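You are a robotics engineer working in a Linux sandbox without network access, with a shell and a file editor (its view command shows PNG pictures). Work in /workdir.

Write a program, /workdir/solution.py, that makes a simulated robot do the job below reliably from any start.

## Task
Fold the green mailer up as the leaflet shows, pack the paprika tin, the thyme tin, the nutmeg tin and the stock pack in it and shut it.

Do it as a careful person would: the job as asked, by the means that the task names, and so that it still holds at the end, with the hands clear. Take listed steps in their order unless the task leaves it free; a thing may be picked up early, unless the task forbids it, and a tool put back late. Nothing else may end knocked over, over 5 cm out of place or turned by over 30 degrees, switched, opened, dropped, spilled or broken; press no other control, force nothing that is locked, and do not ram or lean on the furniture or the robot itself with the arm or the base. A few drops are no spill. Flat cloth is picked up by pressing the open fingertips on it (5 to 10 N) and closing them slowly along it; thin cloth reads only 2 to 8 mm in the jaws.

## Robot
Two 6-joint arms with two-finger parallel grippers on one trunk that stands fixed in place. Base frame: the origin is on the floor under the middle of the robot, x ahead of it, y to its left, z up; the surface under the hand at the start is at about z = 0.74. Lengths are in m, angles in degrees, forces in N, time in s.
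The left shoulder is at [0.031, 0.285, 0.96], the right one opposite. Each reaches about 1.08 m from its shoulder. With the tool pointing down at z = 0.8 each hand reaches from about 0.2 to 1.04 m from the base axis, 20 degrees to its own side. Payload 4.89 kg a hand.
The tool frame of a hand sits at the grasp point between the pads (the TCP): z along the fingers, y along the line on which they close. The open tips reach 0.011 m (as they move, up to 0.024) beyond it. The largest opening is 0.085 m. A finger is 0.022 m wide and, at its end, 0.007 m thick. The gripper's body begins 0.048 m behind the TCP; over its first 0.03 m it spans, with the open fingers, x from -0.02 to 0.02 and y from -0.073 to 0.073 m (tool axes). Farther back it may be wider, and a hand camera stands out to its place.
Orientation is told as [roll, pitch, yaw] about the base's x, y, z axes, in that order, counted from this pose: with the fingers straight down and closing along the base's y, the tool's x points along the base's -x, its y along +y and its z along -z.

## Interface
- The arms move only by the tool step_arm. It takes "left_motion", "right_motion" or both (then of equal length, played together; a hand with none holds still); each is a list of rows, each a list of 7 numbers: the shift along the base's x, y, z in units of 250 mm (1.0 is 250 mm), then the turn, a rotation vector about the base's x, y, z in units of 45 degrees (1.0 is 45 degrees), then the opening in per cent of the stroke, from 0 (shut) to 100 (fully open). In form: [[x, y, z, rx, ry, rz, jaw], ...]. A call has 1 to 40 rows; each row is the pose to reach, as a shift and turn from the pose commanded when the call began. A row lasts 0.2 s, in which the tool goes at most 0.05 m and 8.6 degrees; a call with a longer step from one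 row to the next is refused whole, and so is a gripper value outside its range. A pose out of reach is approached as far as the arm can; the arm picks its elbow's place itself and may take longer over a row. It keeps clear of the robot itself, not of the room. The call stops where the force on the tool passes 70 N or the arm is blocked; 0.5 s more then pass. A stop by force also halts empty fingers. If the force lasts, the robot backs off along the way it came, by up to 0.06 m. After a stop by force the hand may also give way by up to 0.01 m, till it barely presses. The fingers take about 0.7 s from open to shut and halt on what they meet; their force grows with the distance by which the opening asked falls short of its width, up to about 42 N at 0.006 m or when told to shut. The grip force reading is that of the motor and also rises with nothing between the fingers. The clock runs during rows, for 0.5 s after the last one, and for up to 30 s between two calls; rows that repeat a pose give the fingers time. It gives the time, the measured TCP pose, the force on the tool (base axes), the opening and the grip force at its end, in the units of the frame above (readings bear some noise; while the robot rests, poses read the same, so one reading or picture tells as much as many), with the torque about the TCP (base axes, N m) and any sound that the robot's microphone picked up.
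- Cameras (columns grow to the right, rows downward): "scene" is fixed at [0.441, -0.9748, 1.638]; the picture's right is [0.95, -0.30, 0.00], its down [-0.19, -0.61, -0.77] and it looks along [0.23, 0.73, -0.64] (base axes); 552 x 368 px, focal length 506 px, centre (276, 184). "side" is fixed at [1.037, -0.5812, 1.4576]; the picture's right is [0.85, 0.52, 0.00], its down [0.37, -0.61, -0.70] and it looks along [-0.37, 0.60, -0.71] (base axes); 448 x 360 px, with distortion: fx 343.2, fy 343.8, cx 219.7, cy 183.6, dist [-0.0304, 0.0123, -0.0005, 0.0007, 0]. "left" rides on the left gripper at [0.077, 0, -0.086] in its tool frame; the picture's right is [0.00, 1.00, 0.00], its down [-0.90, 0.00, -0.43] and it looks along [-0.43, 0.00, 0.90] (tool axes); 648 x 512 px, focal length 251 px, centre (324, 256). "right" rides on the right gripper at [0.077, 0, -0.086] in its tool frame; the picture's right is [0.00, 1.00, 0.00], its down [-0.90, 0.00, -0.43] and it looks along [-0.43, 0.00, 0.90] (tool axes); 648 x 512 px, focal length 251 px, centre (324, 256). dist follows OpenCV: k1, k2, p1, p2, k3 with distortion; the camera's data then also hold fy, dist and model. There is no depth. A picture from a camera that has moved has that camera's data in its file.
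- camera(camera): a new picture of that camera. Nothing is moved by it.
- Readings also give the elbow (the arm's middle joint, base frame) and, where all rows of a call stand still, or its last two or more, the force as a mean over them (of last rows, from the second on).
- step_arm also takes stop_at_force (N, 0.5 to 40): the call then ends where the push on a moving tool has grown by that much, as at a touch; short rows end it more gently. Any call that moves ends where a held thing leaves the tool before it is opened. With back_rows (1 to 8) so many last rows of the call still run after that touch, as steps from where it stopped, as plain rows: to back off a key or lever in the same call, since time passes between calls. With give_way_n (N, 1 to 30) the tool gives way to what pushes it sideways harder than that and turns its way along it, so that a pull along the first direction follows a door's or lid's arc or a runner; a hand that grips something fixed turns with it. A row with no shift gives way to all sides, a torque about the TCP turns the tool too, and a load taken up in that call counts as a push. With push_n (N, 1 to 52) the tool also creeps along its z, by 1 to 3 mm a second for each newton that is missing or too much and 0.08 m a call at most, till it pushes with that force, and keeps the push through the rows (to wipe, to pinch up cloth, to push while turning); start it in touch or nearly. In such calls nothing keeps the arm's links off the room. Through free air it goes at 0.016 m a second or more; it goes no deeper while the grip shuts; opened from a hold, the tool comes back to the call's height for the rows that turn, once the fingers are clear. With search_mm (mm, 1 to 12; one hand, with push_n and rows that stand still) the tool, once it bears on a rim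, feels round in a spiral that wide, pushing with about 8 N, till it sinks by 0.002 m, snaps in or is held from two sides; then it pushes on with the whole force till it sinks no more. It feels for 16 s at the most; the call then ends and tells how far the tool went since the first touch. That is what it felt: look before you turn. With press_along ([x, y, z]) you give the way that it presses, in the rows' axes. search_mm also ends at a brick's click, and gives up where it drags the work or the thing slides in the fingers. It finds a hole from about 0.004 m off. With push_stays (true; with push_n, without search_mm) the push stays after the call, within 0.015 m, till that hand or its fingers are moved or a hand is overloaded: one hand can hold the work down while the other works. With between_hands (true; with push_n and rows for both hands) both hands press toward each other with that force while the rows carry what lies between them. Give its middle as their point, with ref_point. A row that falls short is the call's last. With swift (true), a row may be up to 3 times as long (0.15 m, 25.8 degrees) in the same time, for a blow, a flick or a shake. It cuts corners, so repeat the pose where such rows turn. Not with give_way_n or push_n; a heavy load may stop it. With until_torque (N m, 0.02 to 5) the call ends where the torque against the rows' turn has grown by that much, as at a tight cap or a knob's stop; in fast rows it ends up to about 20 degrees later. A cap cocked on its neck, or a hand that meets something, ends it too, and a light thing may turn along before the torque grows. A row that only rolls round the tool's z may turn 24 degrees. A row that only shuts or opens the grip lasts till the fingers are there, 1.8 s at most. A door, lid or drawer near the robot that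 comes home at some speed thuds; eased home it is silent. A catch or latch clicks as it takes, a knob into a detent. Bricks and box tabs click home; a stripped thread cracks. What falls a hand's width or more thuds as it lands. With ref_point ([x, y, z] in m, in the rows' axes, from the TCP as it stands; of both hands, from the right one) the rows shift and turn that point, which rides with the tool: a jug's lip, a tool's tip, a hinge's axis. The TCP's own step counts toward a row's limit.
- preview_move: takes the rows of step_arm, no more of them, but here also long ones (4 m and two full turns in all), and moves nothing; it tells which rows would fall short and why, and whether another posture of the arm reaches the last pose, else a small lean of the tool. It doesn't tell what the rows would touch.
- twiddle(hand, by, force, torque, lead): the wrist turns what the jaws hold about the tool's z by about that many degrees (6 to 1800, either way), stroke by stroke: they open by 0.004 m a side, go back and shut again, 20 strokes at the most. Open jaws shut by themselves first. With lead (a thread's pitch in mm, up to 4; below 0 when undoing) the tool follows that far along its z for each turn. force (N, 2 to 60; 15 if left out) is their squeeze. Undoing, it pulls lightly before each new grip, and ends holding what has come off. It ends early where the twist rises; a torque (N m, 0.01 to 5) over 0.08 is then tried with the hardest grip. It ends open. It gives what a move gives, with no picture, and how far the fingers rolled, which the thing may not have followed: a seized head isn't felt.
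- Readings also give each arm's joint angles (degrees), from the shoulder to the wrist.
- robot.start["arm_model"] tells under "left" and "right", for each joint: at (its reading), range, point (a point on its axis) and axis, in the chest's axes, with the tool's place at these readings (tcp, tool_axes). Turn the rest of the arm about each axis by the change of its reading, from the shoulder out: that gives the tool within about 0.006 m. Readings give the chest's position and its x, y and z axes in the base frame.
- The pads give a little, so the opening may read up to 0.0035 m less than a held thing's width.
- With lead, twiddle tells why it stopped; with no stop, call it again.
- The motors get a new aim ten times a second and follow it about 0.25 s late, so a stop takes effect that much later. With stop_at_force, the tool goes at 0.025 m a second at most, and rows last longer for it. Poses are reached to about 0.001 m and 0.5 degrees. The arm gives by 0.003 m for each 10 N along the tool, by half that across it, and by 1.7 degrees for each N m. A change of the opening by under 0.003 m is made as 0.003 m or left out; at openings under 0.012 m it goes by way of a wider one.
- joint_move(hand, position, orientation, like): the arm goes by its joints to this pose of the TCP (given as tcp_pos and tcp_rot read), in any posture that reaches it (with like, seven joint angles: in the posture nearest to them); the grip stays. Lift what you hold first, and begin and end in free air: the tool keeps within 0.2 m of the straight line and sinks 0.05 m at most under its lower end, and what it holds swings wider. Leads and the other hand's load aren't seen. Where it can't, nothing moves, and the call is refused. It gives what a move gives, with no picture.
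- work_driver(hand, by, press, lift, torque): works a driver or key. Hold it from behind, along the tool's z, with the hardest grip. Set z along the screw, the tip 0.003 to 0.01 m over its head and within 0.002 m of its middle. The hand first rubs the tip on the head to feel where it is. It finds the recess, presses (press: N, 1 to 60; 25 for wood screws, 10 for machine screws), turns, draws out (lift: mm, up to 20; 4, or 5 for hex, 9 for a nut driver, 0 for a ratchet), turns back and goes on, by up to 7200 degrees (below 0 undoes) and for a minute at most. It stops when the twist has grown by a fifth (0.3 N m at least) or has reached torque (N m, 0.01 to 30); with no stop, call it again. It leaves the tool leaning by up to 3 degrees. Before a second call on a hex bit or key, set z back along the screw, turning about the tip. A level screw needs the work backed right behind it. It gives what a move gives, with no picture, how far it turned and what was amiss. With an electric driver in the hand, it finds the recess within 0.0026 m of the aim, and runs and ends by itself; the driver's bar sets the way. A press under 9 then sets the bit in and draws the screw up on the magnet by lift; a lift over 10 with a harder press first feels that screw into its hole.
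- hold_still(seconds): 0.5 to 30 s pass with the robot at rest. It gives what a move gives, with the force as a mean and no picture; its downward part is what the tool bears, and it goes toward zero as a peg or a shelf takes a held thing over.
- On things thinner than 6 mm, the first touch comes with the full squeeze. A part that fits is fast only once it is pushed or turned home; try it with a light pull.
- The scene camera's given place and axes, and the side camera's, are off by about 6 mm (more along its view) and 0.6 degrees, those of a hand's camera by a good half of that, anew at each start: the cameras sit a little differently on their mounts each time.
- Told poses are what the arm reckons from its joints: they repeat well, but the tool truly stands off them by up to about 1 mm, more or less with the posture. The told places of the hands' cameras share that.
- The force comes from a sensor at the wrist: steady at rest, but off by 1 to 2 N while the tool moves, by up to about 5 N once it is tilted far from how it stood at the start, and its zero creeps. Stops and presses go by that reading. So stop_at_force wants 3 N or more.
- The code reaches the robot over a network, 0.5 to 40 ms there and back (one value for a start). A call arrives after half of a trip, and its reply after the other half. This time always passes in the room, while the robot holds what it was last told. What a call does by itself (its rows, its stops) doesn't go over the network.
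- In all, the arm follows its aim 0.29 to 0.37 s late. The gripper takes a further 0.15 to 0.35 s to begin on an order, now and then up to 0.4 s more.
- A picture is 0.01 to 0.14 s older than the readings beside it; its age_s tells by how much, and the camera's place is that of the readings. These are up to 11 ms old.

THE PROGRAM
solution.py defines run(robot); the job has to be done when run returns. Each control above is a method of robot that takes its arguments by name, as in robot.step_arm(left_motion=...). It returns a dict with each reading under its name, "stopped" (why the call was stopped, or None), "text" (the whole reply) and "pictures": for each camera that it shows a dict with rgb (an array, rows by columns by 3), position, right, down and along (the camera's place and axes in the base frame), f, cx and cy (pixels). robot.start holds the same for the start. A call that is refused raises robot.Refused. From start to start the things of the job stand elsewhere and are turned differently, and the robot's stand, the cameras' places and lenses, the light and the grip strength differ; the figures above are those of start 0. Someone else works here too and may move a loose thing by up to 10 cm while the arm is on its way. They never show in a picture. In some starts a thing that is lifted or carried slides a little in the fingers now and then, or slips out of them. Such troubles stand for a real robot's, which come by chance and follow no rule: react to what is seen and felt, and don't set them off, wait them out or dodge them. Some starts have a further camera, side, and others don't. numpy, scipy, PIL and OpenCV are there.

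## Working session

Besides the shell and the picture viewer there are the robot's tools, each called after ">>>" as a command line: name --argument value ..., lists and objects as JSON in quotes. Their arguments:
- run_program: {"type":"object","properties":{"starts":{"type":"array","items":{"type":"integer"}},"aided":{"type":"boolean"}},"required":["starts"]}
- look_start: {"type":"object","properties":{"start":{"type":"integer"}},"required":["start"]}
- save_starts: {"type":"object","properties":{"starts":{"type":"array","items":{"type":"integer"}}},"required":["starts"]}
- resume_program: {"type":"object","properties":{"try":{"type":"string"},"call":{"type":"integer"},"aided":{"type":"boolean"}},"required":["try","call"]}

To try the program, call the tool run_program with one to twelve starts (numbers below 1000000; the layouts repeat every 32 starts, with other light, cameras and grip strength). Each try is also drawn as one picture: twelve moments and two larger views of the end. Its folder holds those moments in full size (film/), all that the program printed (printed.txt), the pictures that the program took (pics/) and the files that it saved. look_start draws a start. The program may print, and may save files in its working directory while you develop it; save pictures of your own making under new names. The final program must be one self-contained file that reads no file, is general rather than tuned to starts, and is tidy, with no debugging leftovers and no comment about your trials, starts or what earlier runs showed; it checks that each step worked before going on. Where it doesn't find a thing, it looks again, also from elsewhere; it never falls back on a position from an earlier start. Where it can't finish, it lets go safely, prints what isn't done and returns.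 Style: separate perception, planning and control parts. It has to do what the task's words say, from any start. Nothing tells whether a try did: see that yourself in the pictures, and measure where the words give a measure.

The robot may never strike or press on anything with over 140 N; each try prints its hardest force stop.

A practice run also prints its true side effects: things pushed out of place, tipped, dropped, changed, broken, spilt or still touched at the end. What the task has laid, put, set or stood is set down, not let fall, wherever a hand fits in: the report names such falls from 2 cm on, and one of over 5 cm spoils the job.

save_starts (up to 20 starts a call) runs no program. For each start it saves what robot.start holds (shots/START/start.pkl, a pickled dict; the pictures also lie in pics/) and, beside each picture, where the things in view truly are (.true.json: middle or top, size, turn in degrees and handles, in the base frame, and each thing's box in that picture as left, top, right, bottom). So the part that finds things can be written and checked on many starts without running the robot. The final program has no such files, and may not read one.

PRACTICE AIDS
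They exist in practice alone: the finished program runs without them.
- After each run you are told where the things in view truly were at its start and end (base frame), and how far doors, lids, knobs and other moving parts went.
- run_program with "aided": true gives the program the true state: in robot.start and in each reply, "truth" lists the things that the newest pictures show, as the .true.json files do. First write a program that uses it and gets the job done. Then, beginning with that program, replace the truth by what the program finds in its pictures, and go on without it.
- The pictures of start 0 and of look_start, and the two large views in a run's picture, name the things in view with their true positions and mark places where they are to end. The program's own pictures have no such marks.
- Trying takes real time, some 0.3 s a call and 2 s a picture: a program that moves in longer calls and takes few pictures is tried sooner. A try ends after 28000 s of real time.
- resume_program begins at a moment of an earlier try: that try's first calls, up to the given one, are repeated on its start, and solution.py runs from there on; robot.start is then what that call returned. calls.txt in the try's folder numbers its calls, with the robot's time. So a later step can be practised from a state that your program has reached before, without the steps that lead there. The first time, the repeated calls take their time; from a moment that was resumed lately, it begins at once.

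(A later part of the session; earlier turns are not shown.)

```bash
cd /workdir; cat src/4_control.py
```

```text
# ======================================================================================
# Control
# ======================================================================================

class Blocked(Failure):
    """A hand met something, or could not get to its pose."""


class Dropped(Failure):
    """A carried thing left the fingers."""


class Arms:
    """The two hands, moved through poses in the table frame."""

    def __init__(self, robot):
        self.robot, self.reading = robot, robot.start
        self.clicks = 0
        self.carrying = None
        self.aims = {side: self.measured(side) for side in SIDES}
        self.trails = {side: [] for side in SIDES}

    def call(self, control, **arguments):
        try:
            reply = getattr(self.robot, control)(**arguments)
        except self.robot.Refused as refusal:
            raise Blocked(f"the robot refused a call ({refusal})") from refusal
        if "left_tcp_pos" in reply:
            self.reading = reply
        self.clicks += str(reply.get("heard", "")).count("click")
        return reply

    def read(self, side, key):
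        return self.reading[f"{NAME[side]}_{key}"]

    def measured(self, side):
        axes = Rotation.from_euler("xyz", self.read(side, "tcp_rot"), degrees=True).as_matrix() * (-1, 1, -1)
        pose = Pose(table_point(self.read(side, "tcp_pos")), BASE_TO_TABLE @ axes, OPEN)
        return pose.opened(1000 * self.read(side, "width"))

    def gap(self, side, pose):
        return np.linalg.norm(pose.point - self.measured(side).point)

    def settle(self, side):
        """Reckon the next rows from where the hand truly is."""
        self.aims[side] = self.measured(side).opened(self.aims[side].opening)

    def motions(self, rows):
        def row(aim, pose):
            shift = (pose.point - aim.point) @ BASE_TO_TABLE
            spin = turn_between(aim.axes, pose.axes) @ BASE_TO_TABLE
            return [float(value) for value in (*shift / 250, *spin / 45, pose.opening / OPEN * 100)]

        return {f"{NAME[side]}_motion": [row(self.aims[side], poses[side]) for poses in rows] for side in rows[0]}

    def move(self, paths, step=40.0, swing=8.0, **options):
        """Take one or both hands through their paths. True if a touch ended the move."""
        rows = rows_along(self.aims, paths, step, swing)
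        while rows:
            batch = rows[:40]
            stopped = self.call("step_arm", **self.motions(batch), **options)["stopped"]
            if stopped:
                gaps = [sum(self.gap(side, row[side]) for side in paths) for row in batch]
                batch = batch[:np.argmin(gaps) + 1]
            rows = rows[len(batch):]
            for side in paths:
                self.aims[side] = batch[-1][side]
                self.trails[side] += [row[side] for row in batch]
            astray = any(self.gap(side, self.aims[side]) > 20 for side in paths)
            if stopped or astray or "push_n" in options:
                for side in paths:
                    self.settle(side)
            if stopped and "left the tool" in stopped:
                if self.carrying in paths:
                    raise Dropped("a thing slipped out of the fingers")
                rest = {side: [row[side] for row in batch[-1:] + rows] for side in paths}
                rows = rows_along(self.aims, rest, step, swing)
            elif stopped and "stop_at_force" in options:
                return True
            elif stopped or astray:
                raise Blocked(stopped or "a hand fell short of its pose")
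        return False

    def run(self, side, *strokes):
        touched = False
        for stroke in strokes:
            options = {} if stroke.stop is None else {"stop_at_force": stroke.stop}
            touched = self.move({side: stroke.poses}, stroke.step, stroke.swing, **options)
            if stroke.dwell:
                self.call("hold_still", seconds=stroke.dwell)
        return touched

    def reaches(self, side, poses):
        rows = rows_along(self.aims, {side: poses}, 1000, 90)
        return "fall short" not in self.call("preview_move", **self.motions(rows))["text"]

    def press(self, side, force):
        self.move({side: [self.aims[side]]}, push_n=force, push_stays=True, press_along=[0, 0, -1])

    def lift(self, sides, height):
        """Take pressing hands straight up."""
        self.move({side: [self.aims[side].shifted(z=15), self.aims[side].shifted(z=height)] for side in sides})
        for side in sides:
            self.settle(side)

    def mark(self):
        self.trails = {side: [self.aims[side]] for side in SIDES}

    def retrace(self, side):
        """Go back the way the hand came since the last mark."""
        with suppress(Blocked):
            self.move({side: self.trails[side][::-1]})
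        self.settle(side)

    def grips(self, side, force=4):
        return self.read(side, "gripper_force") > force


class Job:
    """The steps of the job. Each one looks at what it has done, and tries again where that falls short."""

    def __init__(self, robot):
        self.arms = Arms(robot)
        self.trims = {side: np.zeros(6) for side in SIDES}
        self.first_views = [View(side, robot.start["pictures"][NAME[side]], self.trims[side]) for side in SIDES]
        self.mailer = Mailer(Frame(0, 730, 0))
        self.edge = None
        self.things = {}
        self.packed = {}

    def steps(self):
        return [("find the mailer and the things", self.survey),
                ("make room on the table", self.make_room),
                ("fold up the back wall", self.fold_back_wall),
                ("fold up the front wall", self.fold_front_wall),
                ("fold in the ears", self.fold_ears),
                ("roll in the side walls", self.roll_side_walls),
                ("move the box on to the table", self.carry_box),
                ("pack the things", self.pack_things),
                ("fold the lid's tuck and wings", self.fold_lid_flaps),
                ("shut the lid", self.shut_lid)]

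    # ---- Looking ----------------------------------------------------------------------

    def views_from(self, poses):
        self.arms.move({side: [pose] * 2 for side, pose in poses.items()})
        for side in poses:
            self.arms.settle(side)
        self.arms.mark()
        return [View(side, self.arms.call("camera", camera=NAME[side])["pictures"][NAME[side]], self.trims[side])
                for side in poses]

    def table_views(self, number):
        return self.views_from({side: table_lookout(side, number) for side in SIDES})

    def lookout(self, side, number=0):
        x, y, _ = self.mailer.frame.outward((0, 40, 0))
        frame = Frame(np.clip(x, WORK_LINE - 30, WORK_LINE + 30), min(y, 800) - 40, self.edge.yaw)
        return mailer_lookout(side, number).on(frame)

    def close_views(self, number):
        return self.views_from({side: self.lookout(side, number) for side in SIDES})

    def survey(self):
        views = list(self.first_views) + self.table_views(0)
        for number in (1, 2, 3):
            views += self.table_views(number)
            self.mailer = refine(search(self.mailer, views, 250, 180), views, trims=list(self.trims.values()))
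            self.edge = find_table_edge(views)
            if self.edge and agreement(self.mailer, views) > 0.6:
                break
        else:
            raise Failure("the mailer or the table's edge is not to be seen")
        self.calibrate()
        self.edge = find_table_edge(views) or self.edge
        self.find_things(COLOURS, views[2:])

    def calibrate(self):
        """Learn from close views of the flat blank how the cameras sit on their mounts."""
        for _ in range(3):
            views = [view for number in (3, 4, 5, 0) for view in self.close_views(number)]
            self.mailer = refine(self.mailer, views, trims=list(self.trims.values()))
            if agreement(self.mailer, views) > 0.8:
                return
            self.inspect()

    def find_on_table(self, name, views, near=None):
        """The thing as the views show it, anywhere on the table or only near a place."""
        low, high = vec(-620, self.edge.y + 20), vec(560, self.edge.y + 460)
        if near is not None:
            low, high = np.maximum(low, near - 140), np.minimum(high, near + 140)
        return find_thing(name, views, *zip(low, high))

    def find_things(self, names, views=()):
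        """Find these things on the table. Glare may hide one, so views are added till all outlines are clear."""
        views = list(views)
        for number in (0, 2, 3, 1):
            if number or not views:
                views += self.table_views(number)
            seen = {name: self.find_on_table(name, views) for name in names}
            self.things.update({name: thing for name, thing in seen.items() if thing})
            names = [name for name, thing in seen.items() if not (thing and thing.sure)]
            if not names:
                return
        for name in names:
            if not seen[name]:
                raise Failure(f"the {name} is not to be seen")

    def inspect(self, ranges=None, *guesses):
        """Look at the mailer with both hands. The creases of ranges may have moved within them, likely as guessed."""
        ranges = ranges or {}
        starts = [self.mailer.folded(guess) for guess in guesses or [{}]]
        for number in range(3):
            views = self.close_views(number)
            fit = best_fit([follow(start, views, ranges) for start in starts], views)
            if agreement(fit, views) < 0.7:
                fit = best_fit([fit, follow(search(starts[0], views, 110, 36), views, ranges)], views)
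            if agreement(fit, views) > 0.5:
                self.mailer = fit
                return
        raise Failure("the mailer does not look as it should")

    # ---- Working on the mailer --------------------------------------------------------

    @contextmanager
    def holding(self, hold):
        touch = hold.touch.on(self.mailer.frame)
        try:
            self.arms.move({hold.side: [touch.shifted(z=z) for z in (hold.height, 27, 14, 11)]})
            self.arms.run(hold.side, Stroke([touch.shifted(z=-7)], step=2, stop=3))
            self.arms.press(hold.side, hold.force)
            yield
        finally:
            self.arms.lift([hold.side], hold.height)

    def perform(self, side, strokes):
        """Run strokes that are given in the mailer's frame; a blocked hand goes back the way it came."""
        try:
            self.arms.run(side, *(stroke.on(self.mailer.frame) for stroke in strokes))
        except Blocked:
            self.arms.retrace(side)
            return False
        return True

    def work(self, hold, strokes):
        with self.holding(hold):
            return self.perform(-hold.side, strokes)

    def crease(self, name, least, aim, first, most, fold_to):
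        """Overfold a crease, further each time, till it no longer springs back below the least fold."""
        top = first
        for _ in range(3):
            fold_to(top)
            if self.mailer.fold(name) >= least:
                return
            top = min(most, top + (aim - self.mailer.fold(name)) / 0.6)
        if self.mailer.fold(name) < least - 8:
            raise Failure(f"the {name} springs back to {self.mailer.fold(name):.0f} degrees")

    def slide(self, berth):
        """Press on the mailer with both hands and slide it, till it lies as it should at the table's edge."""
        for _ in range(10):
            if berth.reached(self.mailer.frame, self.edge):
                return
            frames = berth.pull(self.mailer.frame, self.edge)
            paths = {side: berth.pressing_poses(side, frames) for side in SIDES}
            self.arms.move({side: [path[0].shifted(z=z) for z in (100, 25, 7)] for side, path in paths.items()})
            self.arms.move({side: [path[0].shifted(z=-2)] for side, path in paths.items()}, step=3)
            try:
                self.arms.move({side: [self.arms.aims[side]] * 3 for side in SIDES}, push_n=10)
                self.arms.move({side: path[1:] for side, path in paths.items()}, step=20, swing=6, push_n=10)
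            finally:
                self.arms.lift(SIDES, 70)
            self.mailer = replace(self.mailer, frame=frames[-1])
            self.inspect()
        raise Failure("the mailer does not slide to the table's edge")

    def fold_back_wall(self):
        for _ in range(3):
            self.slide(BLANK_AT_EDGE)
            self.lift_lid()
            self.inspect({"back wall": (0, 70)}, {"back wall": 45})
            if self.mailer.fold("back wall") > 25:
                break
        else:
            raise Failure("the lid does not come off the table")

        def fold_to(top):
            self.work(FLAP_HOLD, back_wall_fold(self.mailer.fold("back wall"), top))
            self.inspect({"back wall": (40, 100)}, {"back wall": 88, "left back ear": -20, "right back ear": -20})

        self.crease("back wall", 85, 89, 164, 178, fold_to)

    def lift_lid(self):
        approach, strokes = seesaw()
        self.arms.move({side: [pose.on(self.mailer.frame) for pose in path] for side, path in approach.items()})
        if all(self.perform(side, [stroke]) for side, stroke in strokes):
            self.work(LID_HOLD, lid_lift())
        else:
            self.arms.retrace(LEFT)
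            self.arms.retrace(RIGHT)

    def fold_front_wall(self):
        def fold_to(top):
            self.slide(FRONT_WALL_OVER_EDGE)
            self.work(FRONT_WALL_HOLD, front_wall_fold(self.mailer.fold("front wall"), top))
            ears = [part(side, "front ear") for side in SIDES]
            self.inspect({"front wall": (0, 96), **dict.fromkeys(ears, (-32, 0))},
                         {"front wall": 88, **dict.fromkeys(ears, -20)})

        self.crease("front wall", 85, 89, 158, 168, fold_to)

    def fold_ears(self):
        walls = {"back wall": (66, 94), "front wall": (66, 94)}
        for side in (RIGHT, LEFT):
            ears = {end: part(side, name) for end, name in ((1, "back ear"), (-1, "front ear"))}
            for top in (153, 158, 162):
                loose = [end for end, name in ears.items() if self.mailer.fold(name) < 68]
                if loose:
                    self.work(floor_hold(-side), [stroke for end in loose for stroke in ear_fold(side, end, top)])
                    self.inspect({**walls, **dict.fromkeys(ears.values(), (-32, 112))},
                                 {ears[end]: 88 for end in loose})
            if min(self.mailer.fold(name) for name in ears.values()) < 58:
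                raise Failure(f"a {NAME[side]} ear does not stay folded in")
        sagging = [end for end, name in ((1, "back wall"), (-1, "front wall")) if self.mailer.fold(name) < 87]
        if sagging:
            self.work(floor_hold(LEFT), [stroke for end in sagging for stroke in wall_nudge(end)])
            self.inspect(walls, dict.fromkeys(walls, 88))

    def roll_side_walls(self):
        self.make_room()
        self.slide(SIDE_FLAPS_OVER_EDGE)
        for side in (RIGHT, LEFT):
            self.roll_side_wall(side)

    def roll_side_wall(self, side):
        outer, _, inner = creases = [part(side, name) for name in ("outer wall", "wall top", "inner wall")]
        ears = {part(side, "front ear"): 90, part(side, "back ear"): 90}
        outcomes = [(90, 88, 92), (52, 58, 40), (52, 38, 70), (52, 15, 80), (50, 53, 3), (40, 0, 0), (0, 0, 0)]
        guesses = [{**ears, **dict(zip(creases, folds))} for folds in outcomes]
        self.arms.clicks = 0
        for _ in range(4):
            with self.holding(floor_hold(-side)):
                strokes = flap_lift(side) if self.mailer.fold(outer) < 20 else []
                strokes += wall_top_crease(side, again=self.mailer.fold(inner) > 25)
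                if self.perform(side, strokes + wall_roll(side)):
                    for y, force in ((0, 18), (28, 22), (-22, 22)):
                        if self.arms.clicks < 2:
                            self.perform(side, wall_seat(side, y, force))
            self.inspect({outer: (0, 92), "back wall": (76, 94), "front wall": (76, 94)},
                         *(guesses[:1] if self.arms.clicks >= 2 else guesses))
            if self.arms.clicks and self.mailer.fold(outer) > 70:
                self.mailer = self.mailer.folded(guesses[0])
                return
        raise Failure(f"the {NAME[side]} wall's tabs do not click into their slots")

    def carry_box(self):
        """Pinch both side walls, and slide the box wholly on to the table."""
        start = self.mailer.frame
        goal = Frame(WORK_LINE, max(self.edge.y + 88, 640), BOX_YAW)
        for poses, frame, step in (([(110, 40), (100, 40), (35, 40)], start, 40), ([(33, 0)] * 4, start, 40),
                                   ([(34, 0), (33, 0)], goal, 20), ([(33, 35)] * 3 + [(105, 35)], goal, 40)):
            self.arms.move({side: [wall_pinch(side, *pose).on(frame) for pose in poses] for side in SIDES}, step)
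        self.mailer = replace(self.mailer, frame=goal)
        self.inspect({"back wall": (84, 94), "lid": (-8, 8)}, {"back wall": 90, "front wall": 90})
        if self.mailer.frame.y < self.edge.y + 62:
            raise Failure("the box still hangs over the table's edge")

    # ---- Moving the things ------------------------------------------------------------

    def others(self, name):
        return [thing for other, thing in self.things.items() if other != name and other not in self.packed]

    def choose_grasp(self, thing, tilts, any_way):
        side = RIGHT if thing.frame.x > WORK_LINE else LEFT
        obstacles = [other.footprint for other in self.others(thing.name)]
        if self.mailer.fold("right outer wall") > 45:
            obstacles.append(Footprint(self.mailer.frame, (105, 61), 20))
        for grasp in grasps(thing, obstacles, tilts, any_way):
            if self.arms.reaches(side, [grasp.hover(thing.place), grasp.at(thing.place)]):
                return side, grasp
        raise Failure(f"the {thing.name} lies out of reach")

    def take(self, name, tilts, any_way=False):
        """Look closely at a thing, from elsewhere if the view is poor, and grip it. Gives the hand and its grasp."""
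        doubts = 0
        for _ in range(8):
            thing = self.things[name]
            side, grasp = self.choose_grasp(thing, tilts, any_way)
            views = self.views_from({side: grasp.hover(thing.place).shifted(-side * (0, 55, -35)[doubts % 3])})
            seen = self.find_on_table(name, views, thing.place)
            if seen is None or not seen.sure and np.linalg.norm(seen.place - thing.place) > 60:
                doubts += 1
                self.find_things([name])
                continue
            self.things[name] = seen
            doubts += not seen.sure
            twist = wrap(seen.frame.yaw - thing.frame.yaw, 180)
            if (seen.sure or doubts > 3) and np.linalg.norm(seen.place - thing.place) < 15 and abs(twist) < 12:
                grasp = self.grip(side, replace(grasp, spin=grasp.spin + twist), seen.place)
                if grasp:
                    return side, grasp
        raise Failure(f"the {name} cannot be gripped")

    def grip(self, side, grasp, place):
        """Close the jaws on a thing no further than it takes to hold it. Gives that grasp, or None."""
        wide = grasp.at(place).opened(grasp.width + 24)
        way = Stroke([wide.withdrawn(distance) for distance in (85, 45, 22)])
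        if not self.arms.run(side, way, Stroke([wide], step=5, stop=6)):
            for squeeze in (4, 6, 8):
                grasp = replace(grasp, squeeze=squeeze)
                self.arms.run(side, Stroke([grasp.at(place)] * 4))
                if self.arms.grips(side, 8):
                    self.arms.carrying = side
                    return grasp
                self.arms.run(side, Stroke([wide] * 3))
        self.arms.run(side, Stroke([wide.withdrawn(85)]))
        return None

    def deliver(self, side, path, rest, width):
        """Carry the gripped thing along a path, lower it till it stands and let go. False if it slips out."""
        try:
            self.arms.run(side, Stroke(path + [rest.shifted(z=14)], step=30))
            arrived = self.arms.grips(side)
            if arrived:
                self.arms.run(side, Stroke([rest.shifted(z=-3)], step=3, stop=4))
        except Dropped:
            arrived = False
        if not arrived:
            print("A thing slipped out of the fingers and is looked for again.")
        self.arms.carrying = None
        loose = self.arms.aims[side].opened(width + 6)
        self.arms.run(side, Stroke([loose] * 3), Stroke([loose.shifted(z=max(10, 95 - loose.point[2]))]))
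        return arrived

    def make_room(self):
        """Set aside the things that lie where the blank or the hands will pass."""
        flat = self.mailer.fold("back wall") < 20
        frames = BLANK_AT_EDGE.sweep(self.mailer.frame, self.edge) if flat else [self.mailer.frame]
        fresh, moved = flat, []
        for _ in range(14):
            names = [name for name, thing in self.things.items() if in_the_way(thing, frames, self.edge)]
            if names:
                name = max(names, key=lambda name: abs(self.things[name].frame.x) - 500 * moved.count(name))
                self.set_aside(name, frames)
                fresh = False
                moved.append(name)
            elif fresh:
                break
            else:
                self.find_things(COLOURS)
                fresh = True
        else:
            raise Failure("there is no room to fold the mailer")
        self.inspect()

    def set_aside(self, name, frames):
        side, grasp = self.take(name, (0, 15, 28), any_way=True)
        thing = self.things[name]
        place = parking_place(thing, self.others(name), frames, self.edge)
        turned = parking_grasp(thing, grasp)
        path = [grasp.at(thing.place, CARRY_HEIGHT), turned.at(place, CARRY_HEIGHT)]
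        if self.deliver(side, path, turned.at(place), grasp.width):
            self.things[name] = Thing(name, Frame(*place))
        else:
            self.find_things([name])

    def pack_things(self):
        for name, slot in SLOTS.items():
            for _ in range(6):
                if name not in self.packed:
                    self.pack(name, slot)
            if name not in self.packed:
                raise Failure(f"the {name} does not get into the box")
            self.arrange()

    def pack(self, name, slot):
        side, grasp = self.take(name, (slot.tilt,))
        frame = self.mailer.frame
        path = carry_path(side, grasp, self.things[name].place, slot, frame)
        if self.deliver(side, path, replace(grasp, spin=0.0).at(slot.entry, CARD).on(frame), grasp.width):
            self.perform(side, tin_push(slot))
            self.packed[name] = Thing(name, Frame(*slot.place))
        else:
            self.look_inside([name])
            if name not in self.packed:
                self.find_things([name])
                self.note_if_packed(self.things[name])

    def note_if_packed(self, thing):
        x, y, _ = self.mailer.frame.inward(thing.frame.origin)
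        if abs(x) < 90 and abs(y) < 52:
            self.packed[thing.name] = replace(thing, frame=Frame(x, y, thing.frame.yaw - self.mailer.frame.yaw))

    def look_inside(self, names):
        """Note where these things lie in the mailer, in its frame."""
        self.inspect()
        frame = self.mailer.frame
        for number in range(3):
            views = self.views_from({RIGHT: inside_lookout(number).on(frame)})
            seen = [find_thing(name, views, (frame.x - 100, frame.x + 100), (frame.y - 60, frame.y + 60), CARD)
                    for name in names]
            for thing in filter(None, seen):
                self.note_if_packed(thing)
            names = [name for name, thing in zip(names, seen) if not (thing and thing.sure)]
            if not names:
                break
        self.arms.move({RIGHT: [self.lookout(RIGHT)]})

    def arrange(self):
        """Draw the packed things to their slots, to leave room for the next one and for the lid's flaps."""
        for attempt in range(5):
            self.look_inside(list(self.packed))
            strays = [thing for name, thing in self.packed.items()
                      if blocks_lid(thing) or np.linalg.norm(thing.place - SLOTS[name].place) > 8]
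            if len(self.packed) == len(SLOTS):
                strays = [thing for thing in strays if blocks_lid(thing)]
            if not strays:
                return
            self.drag(strays[-1 - attempt % len(strays)])
        self.look_inside(list(self.packed))

    def drag(self, thing):
        side, touch, shift = thing_drag(thing, SLOTS[thing.name])
        frame = self.mailer.frame
        with self.holding(rim_hold(-side)), suppress(Blocked):
            self.arms.move({side: [touch.shifted(z=z).on(frame) for z in (85, 80, 75, 45)]})
            if self.arms.run(side, Stroke([touch.shifted(z=-6).on(frame)], step=3, stop=4)):
                start, press = self.arms.aims[side], {"push_n": 6, "press_along": [0, 0, -1]}
                self.arms.move({side: [start] * 2 + [start.shifted(*frame.axes @ (*shift, 0))]}, step=5, **press)
            self.arms.lift([side], 80)

    # ---- The lid ----------------------------------------------------------------------

    def fold_lid_flaps(self):
        def fold_tuck(top):
            self.work(rim_hold(LEFT), tuck_fold(self.mailer.fold("tuck"), top))
            self.inspect({"tuck": (0, 100), "lid": (-8, 8)}, {"tuck": 60})

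        self.crease("tuck", 50, 60, 105, 125, fold_tuck)
        for side in (RIGHT, LEFT):
            def fold_wing(top, side=side):
                self.work(rim_hold(-side), wing_fold(side, 49 * cos_sin(top)[1] - 1))
                self.inspect({part(side, "wing"): (0, 112), "lid": (-8, 8)}, {part(side, "wing"): 90})

            self.crease(part(side, "wing"), 85, 92, 159, 165, fold_wing)

    def shut_lid(self):
        shut = {"back wall": 91, "front wall": 89, "lid": 89, "tuck": 90, "left wing": 93, "right wing": 93}
        for _ in range(7):
            level = False
            if self.mailer.fold("lid") < 68:
                entry, home = lid_close(LEFT)
                if self.work(SHUTTING_HOLD, entry):
                    self.arms.move({RIGHT: [self.lookout(RIGHT)]})
                    self.perform(LEFT, home)
            else:
                level = self.press_lid()
            self.inspect({"lid": (0, 88), "tuck": (20, 92)}, shut, {**shut, "lid": 78}, {**shut, "lid": 45, "tuck": 58})
            if level and self.mailer.fold("lid") > 80:
                return
        raise Failure("the lid does not stay shut")

    def press_lid(self):
        """True if the lid goes down level with the walls."""
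        down, up = lid_press(LEFT)
        level = self.perform(LEFT, down) and self.arms.measured(LEFT).point[2] - tip_reach(0) < 64.5
        self.perform(LEFT, up)
        return level

    def let_go(self):
        """Set down what is carried, and take both hands up."""
        with suppress(Failure):
            side = self.arms.carrying
            if side:
                self.arms.carrying = None
                self.arms.run(side, Stroke([self.arms.aims[side].shifted(z=-90)], step=4, stop=4))
                self.arms.run(side, Stroke([self.arms.aims[side].opened(self.arms.aims[side].opening + 12)] * 3))
            self.arms.move({side: [aim.shifted(z=max(0, 150 - aim.point[2]))] for side, aim in self.arms.aims.items()})


def run(robot):
    job = Job(robot)
    steps = job.steps()
    for number, (_, step) in enumerate(steps):
        try:
            step()
        except Failure as failure:
            job.let_go()
            print(f"Stopped, as {failure}. Not done: {'; '.join(title for title, _ in steps[number:])}.")
            return
    print("The mailer is folded, packed and shut.")
```

```bash
cd /workdir; python3 -c "
from PIL import Image
names=['473_left','474_right','497_left','498_right']
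W=Image.new('RGB',(1296,1024))
for i,n in enumerate(names):
    W.paste(Image.open(f'runs/059_start343/pics/{n}.png').convert('RGB'),((i%2)*648,(i//2)*512))
W.save('/tmp/m343.png')
"
```

```text
(no output)
```

View /tmp/m343.png

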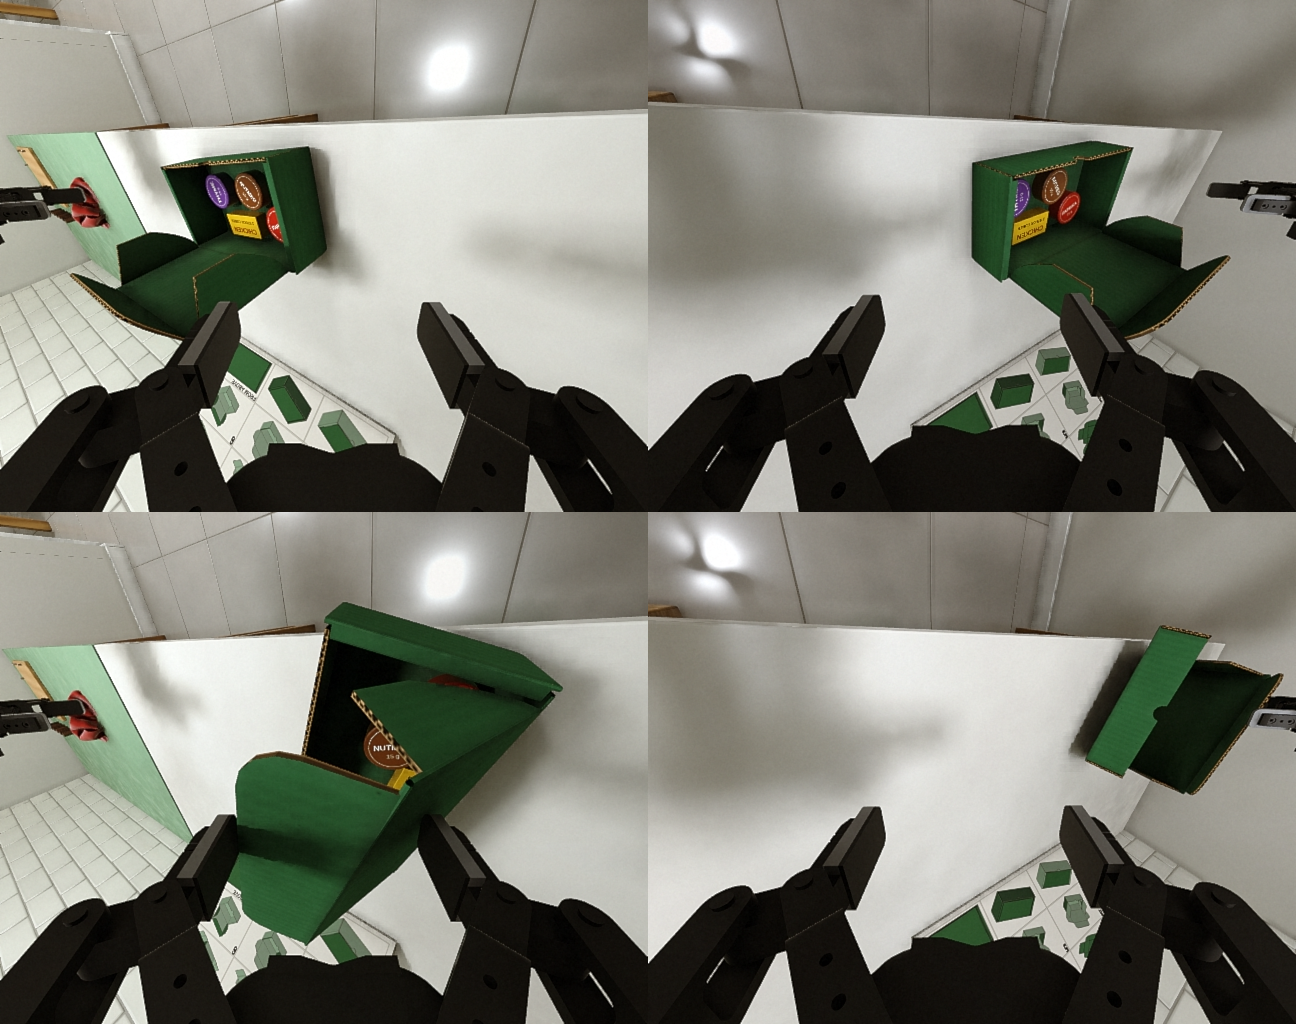

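```bash
cd /workdir; cat src/devwrap.py; cat build; cat resume.py
```

```text
# ---- dev only ----
import builtins, pickle, time, os, traceback
DEV = dict(truth=False, resume=None, stop=None, verbose=True, save=True)
_log = open('log.txt', 'w'); _t0 = time.time(); T = {}; FRESH = set(); N = [0]; SEEN = {}; PICS = {}; J = []
np.set_printoptions(precision=1, suppress=True, linewidth=200)
def log(*a): builtins.print(*a, file=_log, flush=True)
def ab(n): return ''.join(w[0] for w in n.split()).upper()
def note(r):
    if 'truth' in r:
        t = r['truth']; t = t['things'] if isinstance(t, dict) else t; FRESH.clear()
        for x in t:
            n = x['name'].replace('green mailer ', '').replace('lid wing', 'wing').replace('tuck flap', 'tuck'); T[n] = x; FRESH.add(n)
def true_mailer():
    m = T['green mailer']; c = table_point(m['centre']); a = m['yaw'] + 90; num = den = 0
    for n, k in {'left outer wall': (-103.3, 0), 'right outer wall': (103.3, 0), 'front wall': (0, -59), 'back wall': (0, 59)}.items():
        if n in FRESH:
            d = (turn(Z, a).T @ (table_point(T[n]['pivot']) - c))[:2]; num += k[0] * d[1] - k[1] * d[0]; den += k[0]**2 + k[1]**2
    return Mailer(Frame(c[0], c[1], wrap(a + np.clip(np.degrees(num / (den + 1e4)), -.5, .5))), {n: T[n]['now'] for n in PANELS if n in T and 'now' in T[n]})
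def f0(v): return ','.join('%.0f' % x for x in v)
def show(tag, sides=SIDES):
    job = J[0]; A = job.arms; fr = job.mailer.frame; s = '#%d %s t%.0f' % (N[0], tag, A.reading['time'])
    for side in sides:
        p = A.measured(side); s += ' %s(%s)F(%s)w%.0f' % (NAME[side][0], f0(fr.inward(p.point + p.axes[:, 2] * tip_reach(p.opening))), f0(fr.axes.T @ BASE_TO_TABLE @ A.read(side, 'force')), p.opening)
    if T:
        m = true_mailer(); tilt = T['green mailer']['tilt']; s += ' M(%s,%.1f)%s' % (f0(fr.inward(m.frame.origin)[:2]), wrap(m.frame.yaw - fr.yaw), ' tilt%s' % tilt if tilt else '')
        for n, v in m.folds.items():
            if abs(v - SEEN.get(n, 0)) > 2.5: SEEN[n] = v; s += ' %s=%.0f' % (ab(n), v)
    log(s)
_call = Arms.call
def call(self, control, **kw):
    r = _call(self, control, **kw); N[0] += 1; note(r)
    if control == 'camera': PICS[kw['camera']] = r['pictures'][kw['camera']]
    if r.get('heard'): log('   heard', r['heard'])
    if r.get('stopped') and 'changed by' not in r['stopped']: log('   stopped #%d' % N[0], r['stopped'][:110])
    if control == 'preview_move' and 'short' in r['text']: log('   preview', r['text'][:120])
    return r
Arms.call = call
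_move = Arms.move
def move(self, paths, *a, **kw):
    import sys; f = sys._getframe(1); 
    while f.f_code.co_name in ('run', '<genexpr>', 'perform', 'work'): f = f.f_back
    try: return _move(self, paths, *a, **kw)
    except Failure as e: log('   !!', repr(e)[:160]); raise
    finally:
        if DEV['verbose'] and f.f_code.co_name not in ('views_from', 'lift'): show(f.f_code.co_name[:9], list(paths))
Arms.move = move
_views = Job.views_from
def views_from(self, poses):
    v = _views(self, poses); LAST[:] = [{s: PICS[NAME[s]] for s in poses}]; LASTV[:] = [v]; return v
LAST = []; LASTV = []; Job.views_from = views_from
def dump(kind, **kw):
    if DEV['save']:
        pics = {s: {**p, 'rgb': cv2.imencode('.png', p['rgb'])[1]} for s, p in LAST[0].items()}
        pickle.dump(dict(pics=pics, trims=J[0].trims, T=T, fresh=set(FRESH), **kw), open('%s_%03d.pkl' % (kind, N[0]), 'wb'))
def plain(m): return (m.frame.x, m.frame.y, m.frame.yaw, dict(m.folds))
_inspect = Job.inspect
def verdict(self, ranges):
    views = LASTV[0]; fit = self.mailer
    s = 'LOOK #%d ag %.2f at(%.0f,%.0f,%.1f)' % (N[0], agreement(fit, views), fit.frame.x, fit.frame.y, fit.frame.yaw)
    if T:
        m = true_mailer(); s += ' err(%.1f,%.1f,%.1f)' % (*m.frame.inward(fit.frame.origin)[:2], wrap(fit.frame.yaw - m.frame.yaw))
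        s += ''.join(' %s=%.0f/%.0f%s' % (ab(n), fit.fold(n), m.fold(n), '' if n in FRESH else '?') for n in PANELS if n in ranges or (abs(fit.fold(n) - m.fold(n)) > 6 and n in FRESH))
    else: s += ''.join(' %s=%.0f' % (ab(n), fit.fold(n)) for n in ranges)
    log(s)
def inspect(self, ranges=None, *guesses):
    before = self.mailer; n = N[0]
    try: _inspect(self, ranges, *guesses)
    except Failure:
        log('inspect failed')
        if not DEV['truth']: raise
    finally:
        dump('look', expected=plain(before.folded(guesses[0] if guesses else {})), guesses=guesses, ranges=ranges or {}, truth=plain(true_mailer()) if T else None)
    if N[0] > n + 3: log('   looked again')
    verdict(self, ranges or {})
    if DEV['truth']: self.mailer = true_mailer()
    checkpoint(self, None)
Job.inspect = inspect
_calibrate = Job.calibrate
def calibrate(self):
    log('trims before', *self.trims.values()); _calibrate(self); verdict(self, {})
Job.calibrate = calibrate
_find = find_thing
def find_thing(name, views, xs, ys, foot=0.0):
    g = _find(name, views, xs, ys, foot); s = '  see #%d %s %s' % (N[0], name[:5], g and f0([*g.place, g.frame.yaw]) + ('' if g.sure else '?'))
    if len(views) == 1: dump('thing' + name[0], name=name, xs=xs, ys=ys, foot=foot)
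    if name in T:
        t = Thing(name, Frame(*table_point(T[name]['centre'])[:2], wrap(T[name]['yaw'] + 90, 180) if name == STOCK else 0))
        s += ' err %s' % f0([*(g.place - t.place), wrap(g.frame.yaw - t.frame.yaw, 180)]) if g else ' true %s' % f0(t.place)
        if T[name]['tilt']: s += ' tilt %s' % T[name]['tilt']
    log(s); return g
def checkpoint(job, number):
    if number is not None: STEP[0] = number
    st = dict(number=STEP[0], mailer=plain(job.mailer), edge=job.edge and (job.edge.x, job.edge.y, job.edge.yaw), trims=job.trims, T=T,
              things={k: (t.frame.x, t.frame.y, t.frame.yaw) for k, t in job.things.items()}, packed={k: (t.frame.x, t.frame.y, t.frame.yaw) for k, t in job.packed.items()})
    pickle.dump(st, open('state_%03d.pkl' % N[0], 'wb'))
STEP = [0]
def run(robot):
    first = 0; note(robot.start)
    if DEV['resume'] and robot.start['time'] > 1:
        st = pickle.loads(DEV['resume']); N[0] = DEV['call'] + 1; T.update({**st['T'], **T} if 'truth' in robot.start else {}); r = robot.hold_still(seconds=0.5)
        class Proxy:
            start = {**r, 'pictures': {n: dict(position=np.zeros(3), right=X, down=Y, along=Z, f=1, cx=1, cy=1, rgb=np.ones((20, 20, 3))) for n in ('left', 'right')}}
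            def __getattr__(self, k): return getattr(robot, k)
        job = Job(Proxy()); first = DEV.get('step', st['number']); job.mailer = Mailer(Frame(*st['mailer'][:3]), st['mailer'][3]); job.edge = Frame(*st['edge']); job.trims = st['trims']
        exec(DEV.get('then', ''), globals(), dict(job=job))
        job.things = {k: Thing(k, Frame(*v)) for k, v in st['things'].items()}; job.packed = {k: Thing(k, Frame(*v)) for k, v in st['packed'].items()}
    else: job = Job(robot)
    J.append(job)
    for number, (title, step) in enumerate(job.steps()):
        if number < first: continue
        if DEV['stop'] == number: break
        checkpoint(job, number); log('=== %d %s #%d t%.0f wall %.0f' % (number, title, N[0], job.arms.reading['time'], time.time() - _t0))
        try: step()
        except Failure as failure:
            log('FAILED', failure); print('FAILED', title, failure); job.let_go(); break
        except Exception: log(traceback.format_exc()); print('CRASH', traceback.format_exc()[-400:]); break
        if number == 0:
            m = job.mailer.frame; log('edge', job.edge, 'mailer', f0([m.x, m.y, m.yaw]), 'trims', *job.trims.values())
            if T: show('survey')
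    else: print('all done')
    log('END #%d t%.0f wall %.0f' % (N[0], job.arms.reading['time'], time.time() - _t0))
DROPS = {}; CUR = [None]
_pack, _deliver = Job.pack, Job.deliver
def pack(self, name, slot):
    CUR[0] = name[:3]; _pack(self, name, slot); CUR[0] = None
    if T: log('   lying', *['%s(%s)tilt%s' % (n[:3], f0(self.mailer.frame.inward(table_point(T[n]['centre']))), T[n]['tilt']) for n in COLOURS if n in FRESH])
def deliver(self, side, path, rest, width):
    if CUR[0] not in DROPS: return _deliver(self, side, path, rest, width)
    a, b = path[-2], path[-1]; xa, xb = (self.mailer.frame.inward(p.point)[0] for p in (a, b))
    at = replace(b, point=a.point + (side * DROPS.pop(CUR[0]) - xa) / (xb - xa) * (b.point - a.point))
    self.arms.run(side, Stroke(path[:-1] + [at], step=30)); self.arms.carrying = None; loose = at.opened(width + 6)
    self.arms.run(side, Stroke([loose] * 3), Stroke([loose.shifted(z=10)])); log('   DROPPED', CUR[0]); return False
Job.pack, Job.deliver = pack, deliver
#!/bin/bash
# ./build            -> plain solution.py ;  ./build dev [python statements] -> with the logging wrapper
cd /workdir
cat src/1_geometry.py src/2_perception.py src/3_planning.py src/4_control.py > solution.py
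if [ "$1" = dev ]; then cat src/devwrap.py >> solution.py; shift; for l in "$@"; do echo "$l" >> solution.py; done; fi
python3 -c "import ast;ast.parse(open('solution.py').read())"
# resume.py RUN_START CALL [statements]: build a dev solution that goes on from that checkpoint
import sys,glob,subprocess
r,_,s=sys.argv[1].partition('_'); d=glob.glob('runs/%03d_start%s'%(int(r),s or '*'))[0]; c=int(sys.argv[2]); b=open(f'{d}/state_{c:03d}.pkl','rb').read()
subprocess.run(['./build','dev',f"DEV.update(resume={b!r}, call={c})",*sys.argv[3:]]); print(d.split('/')[1],c)
```

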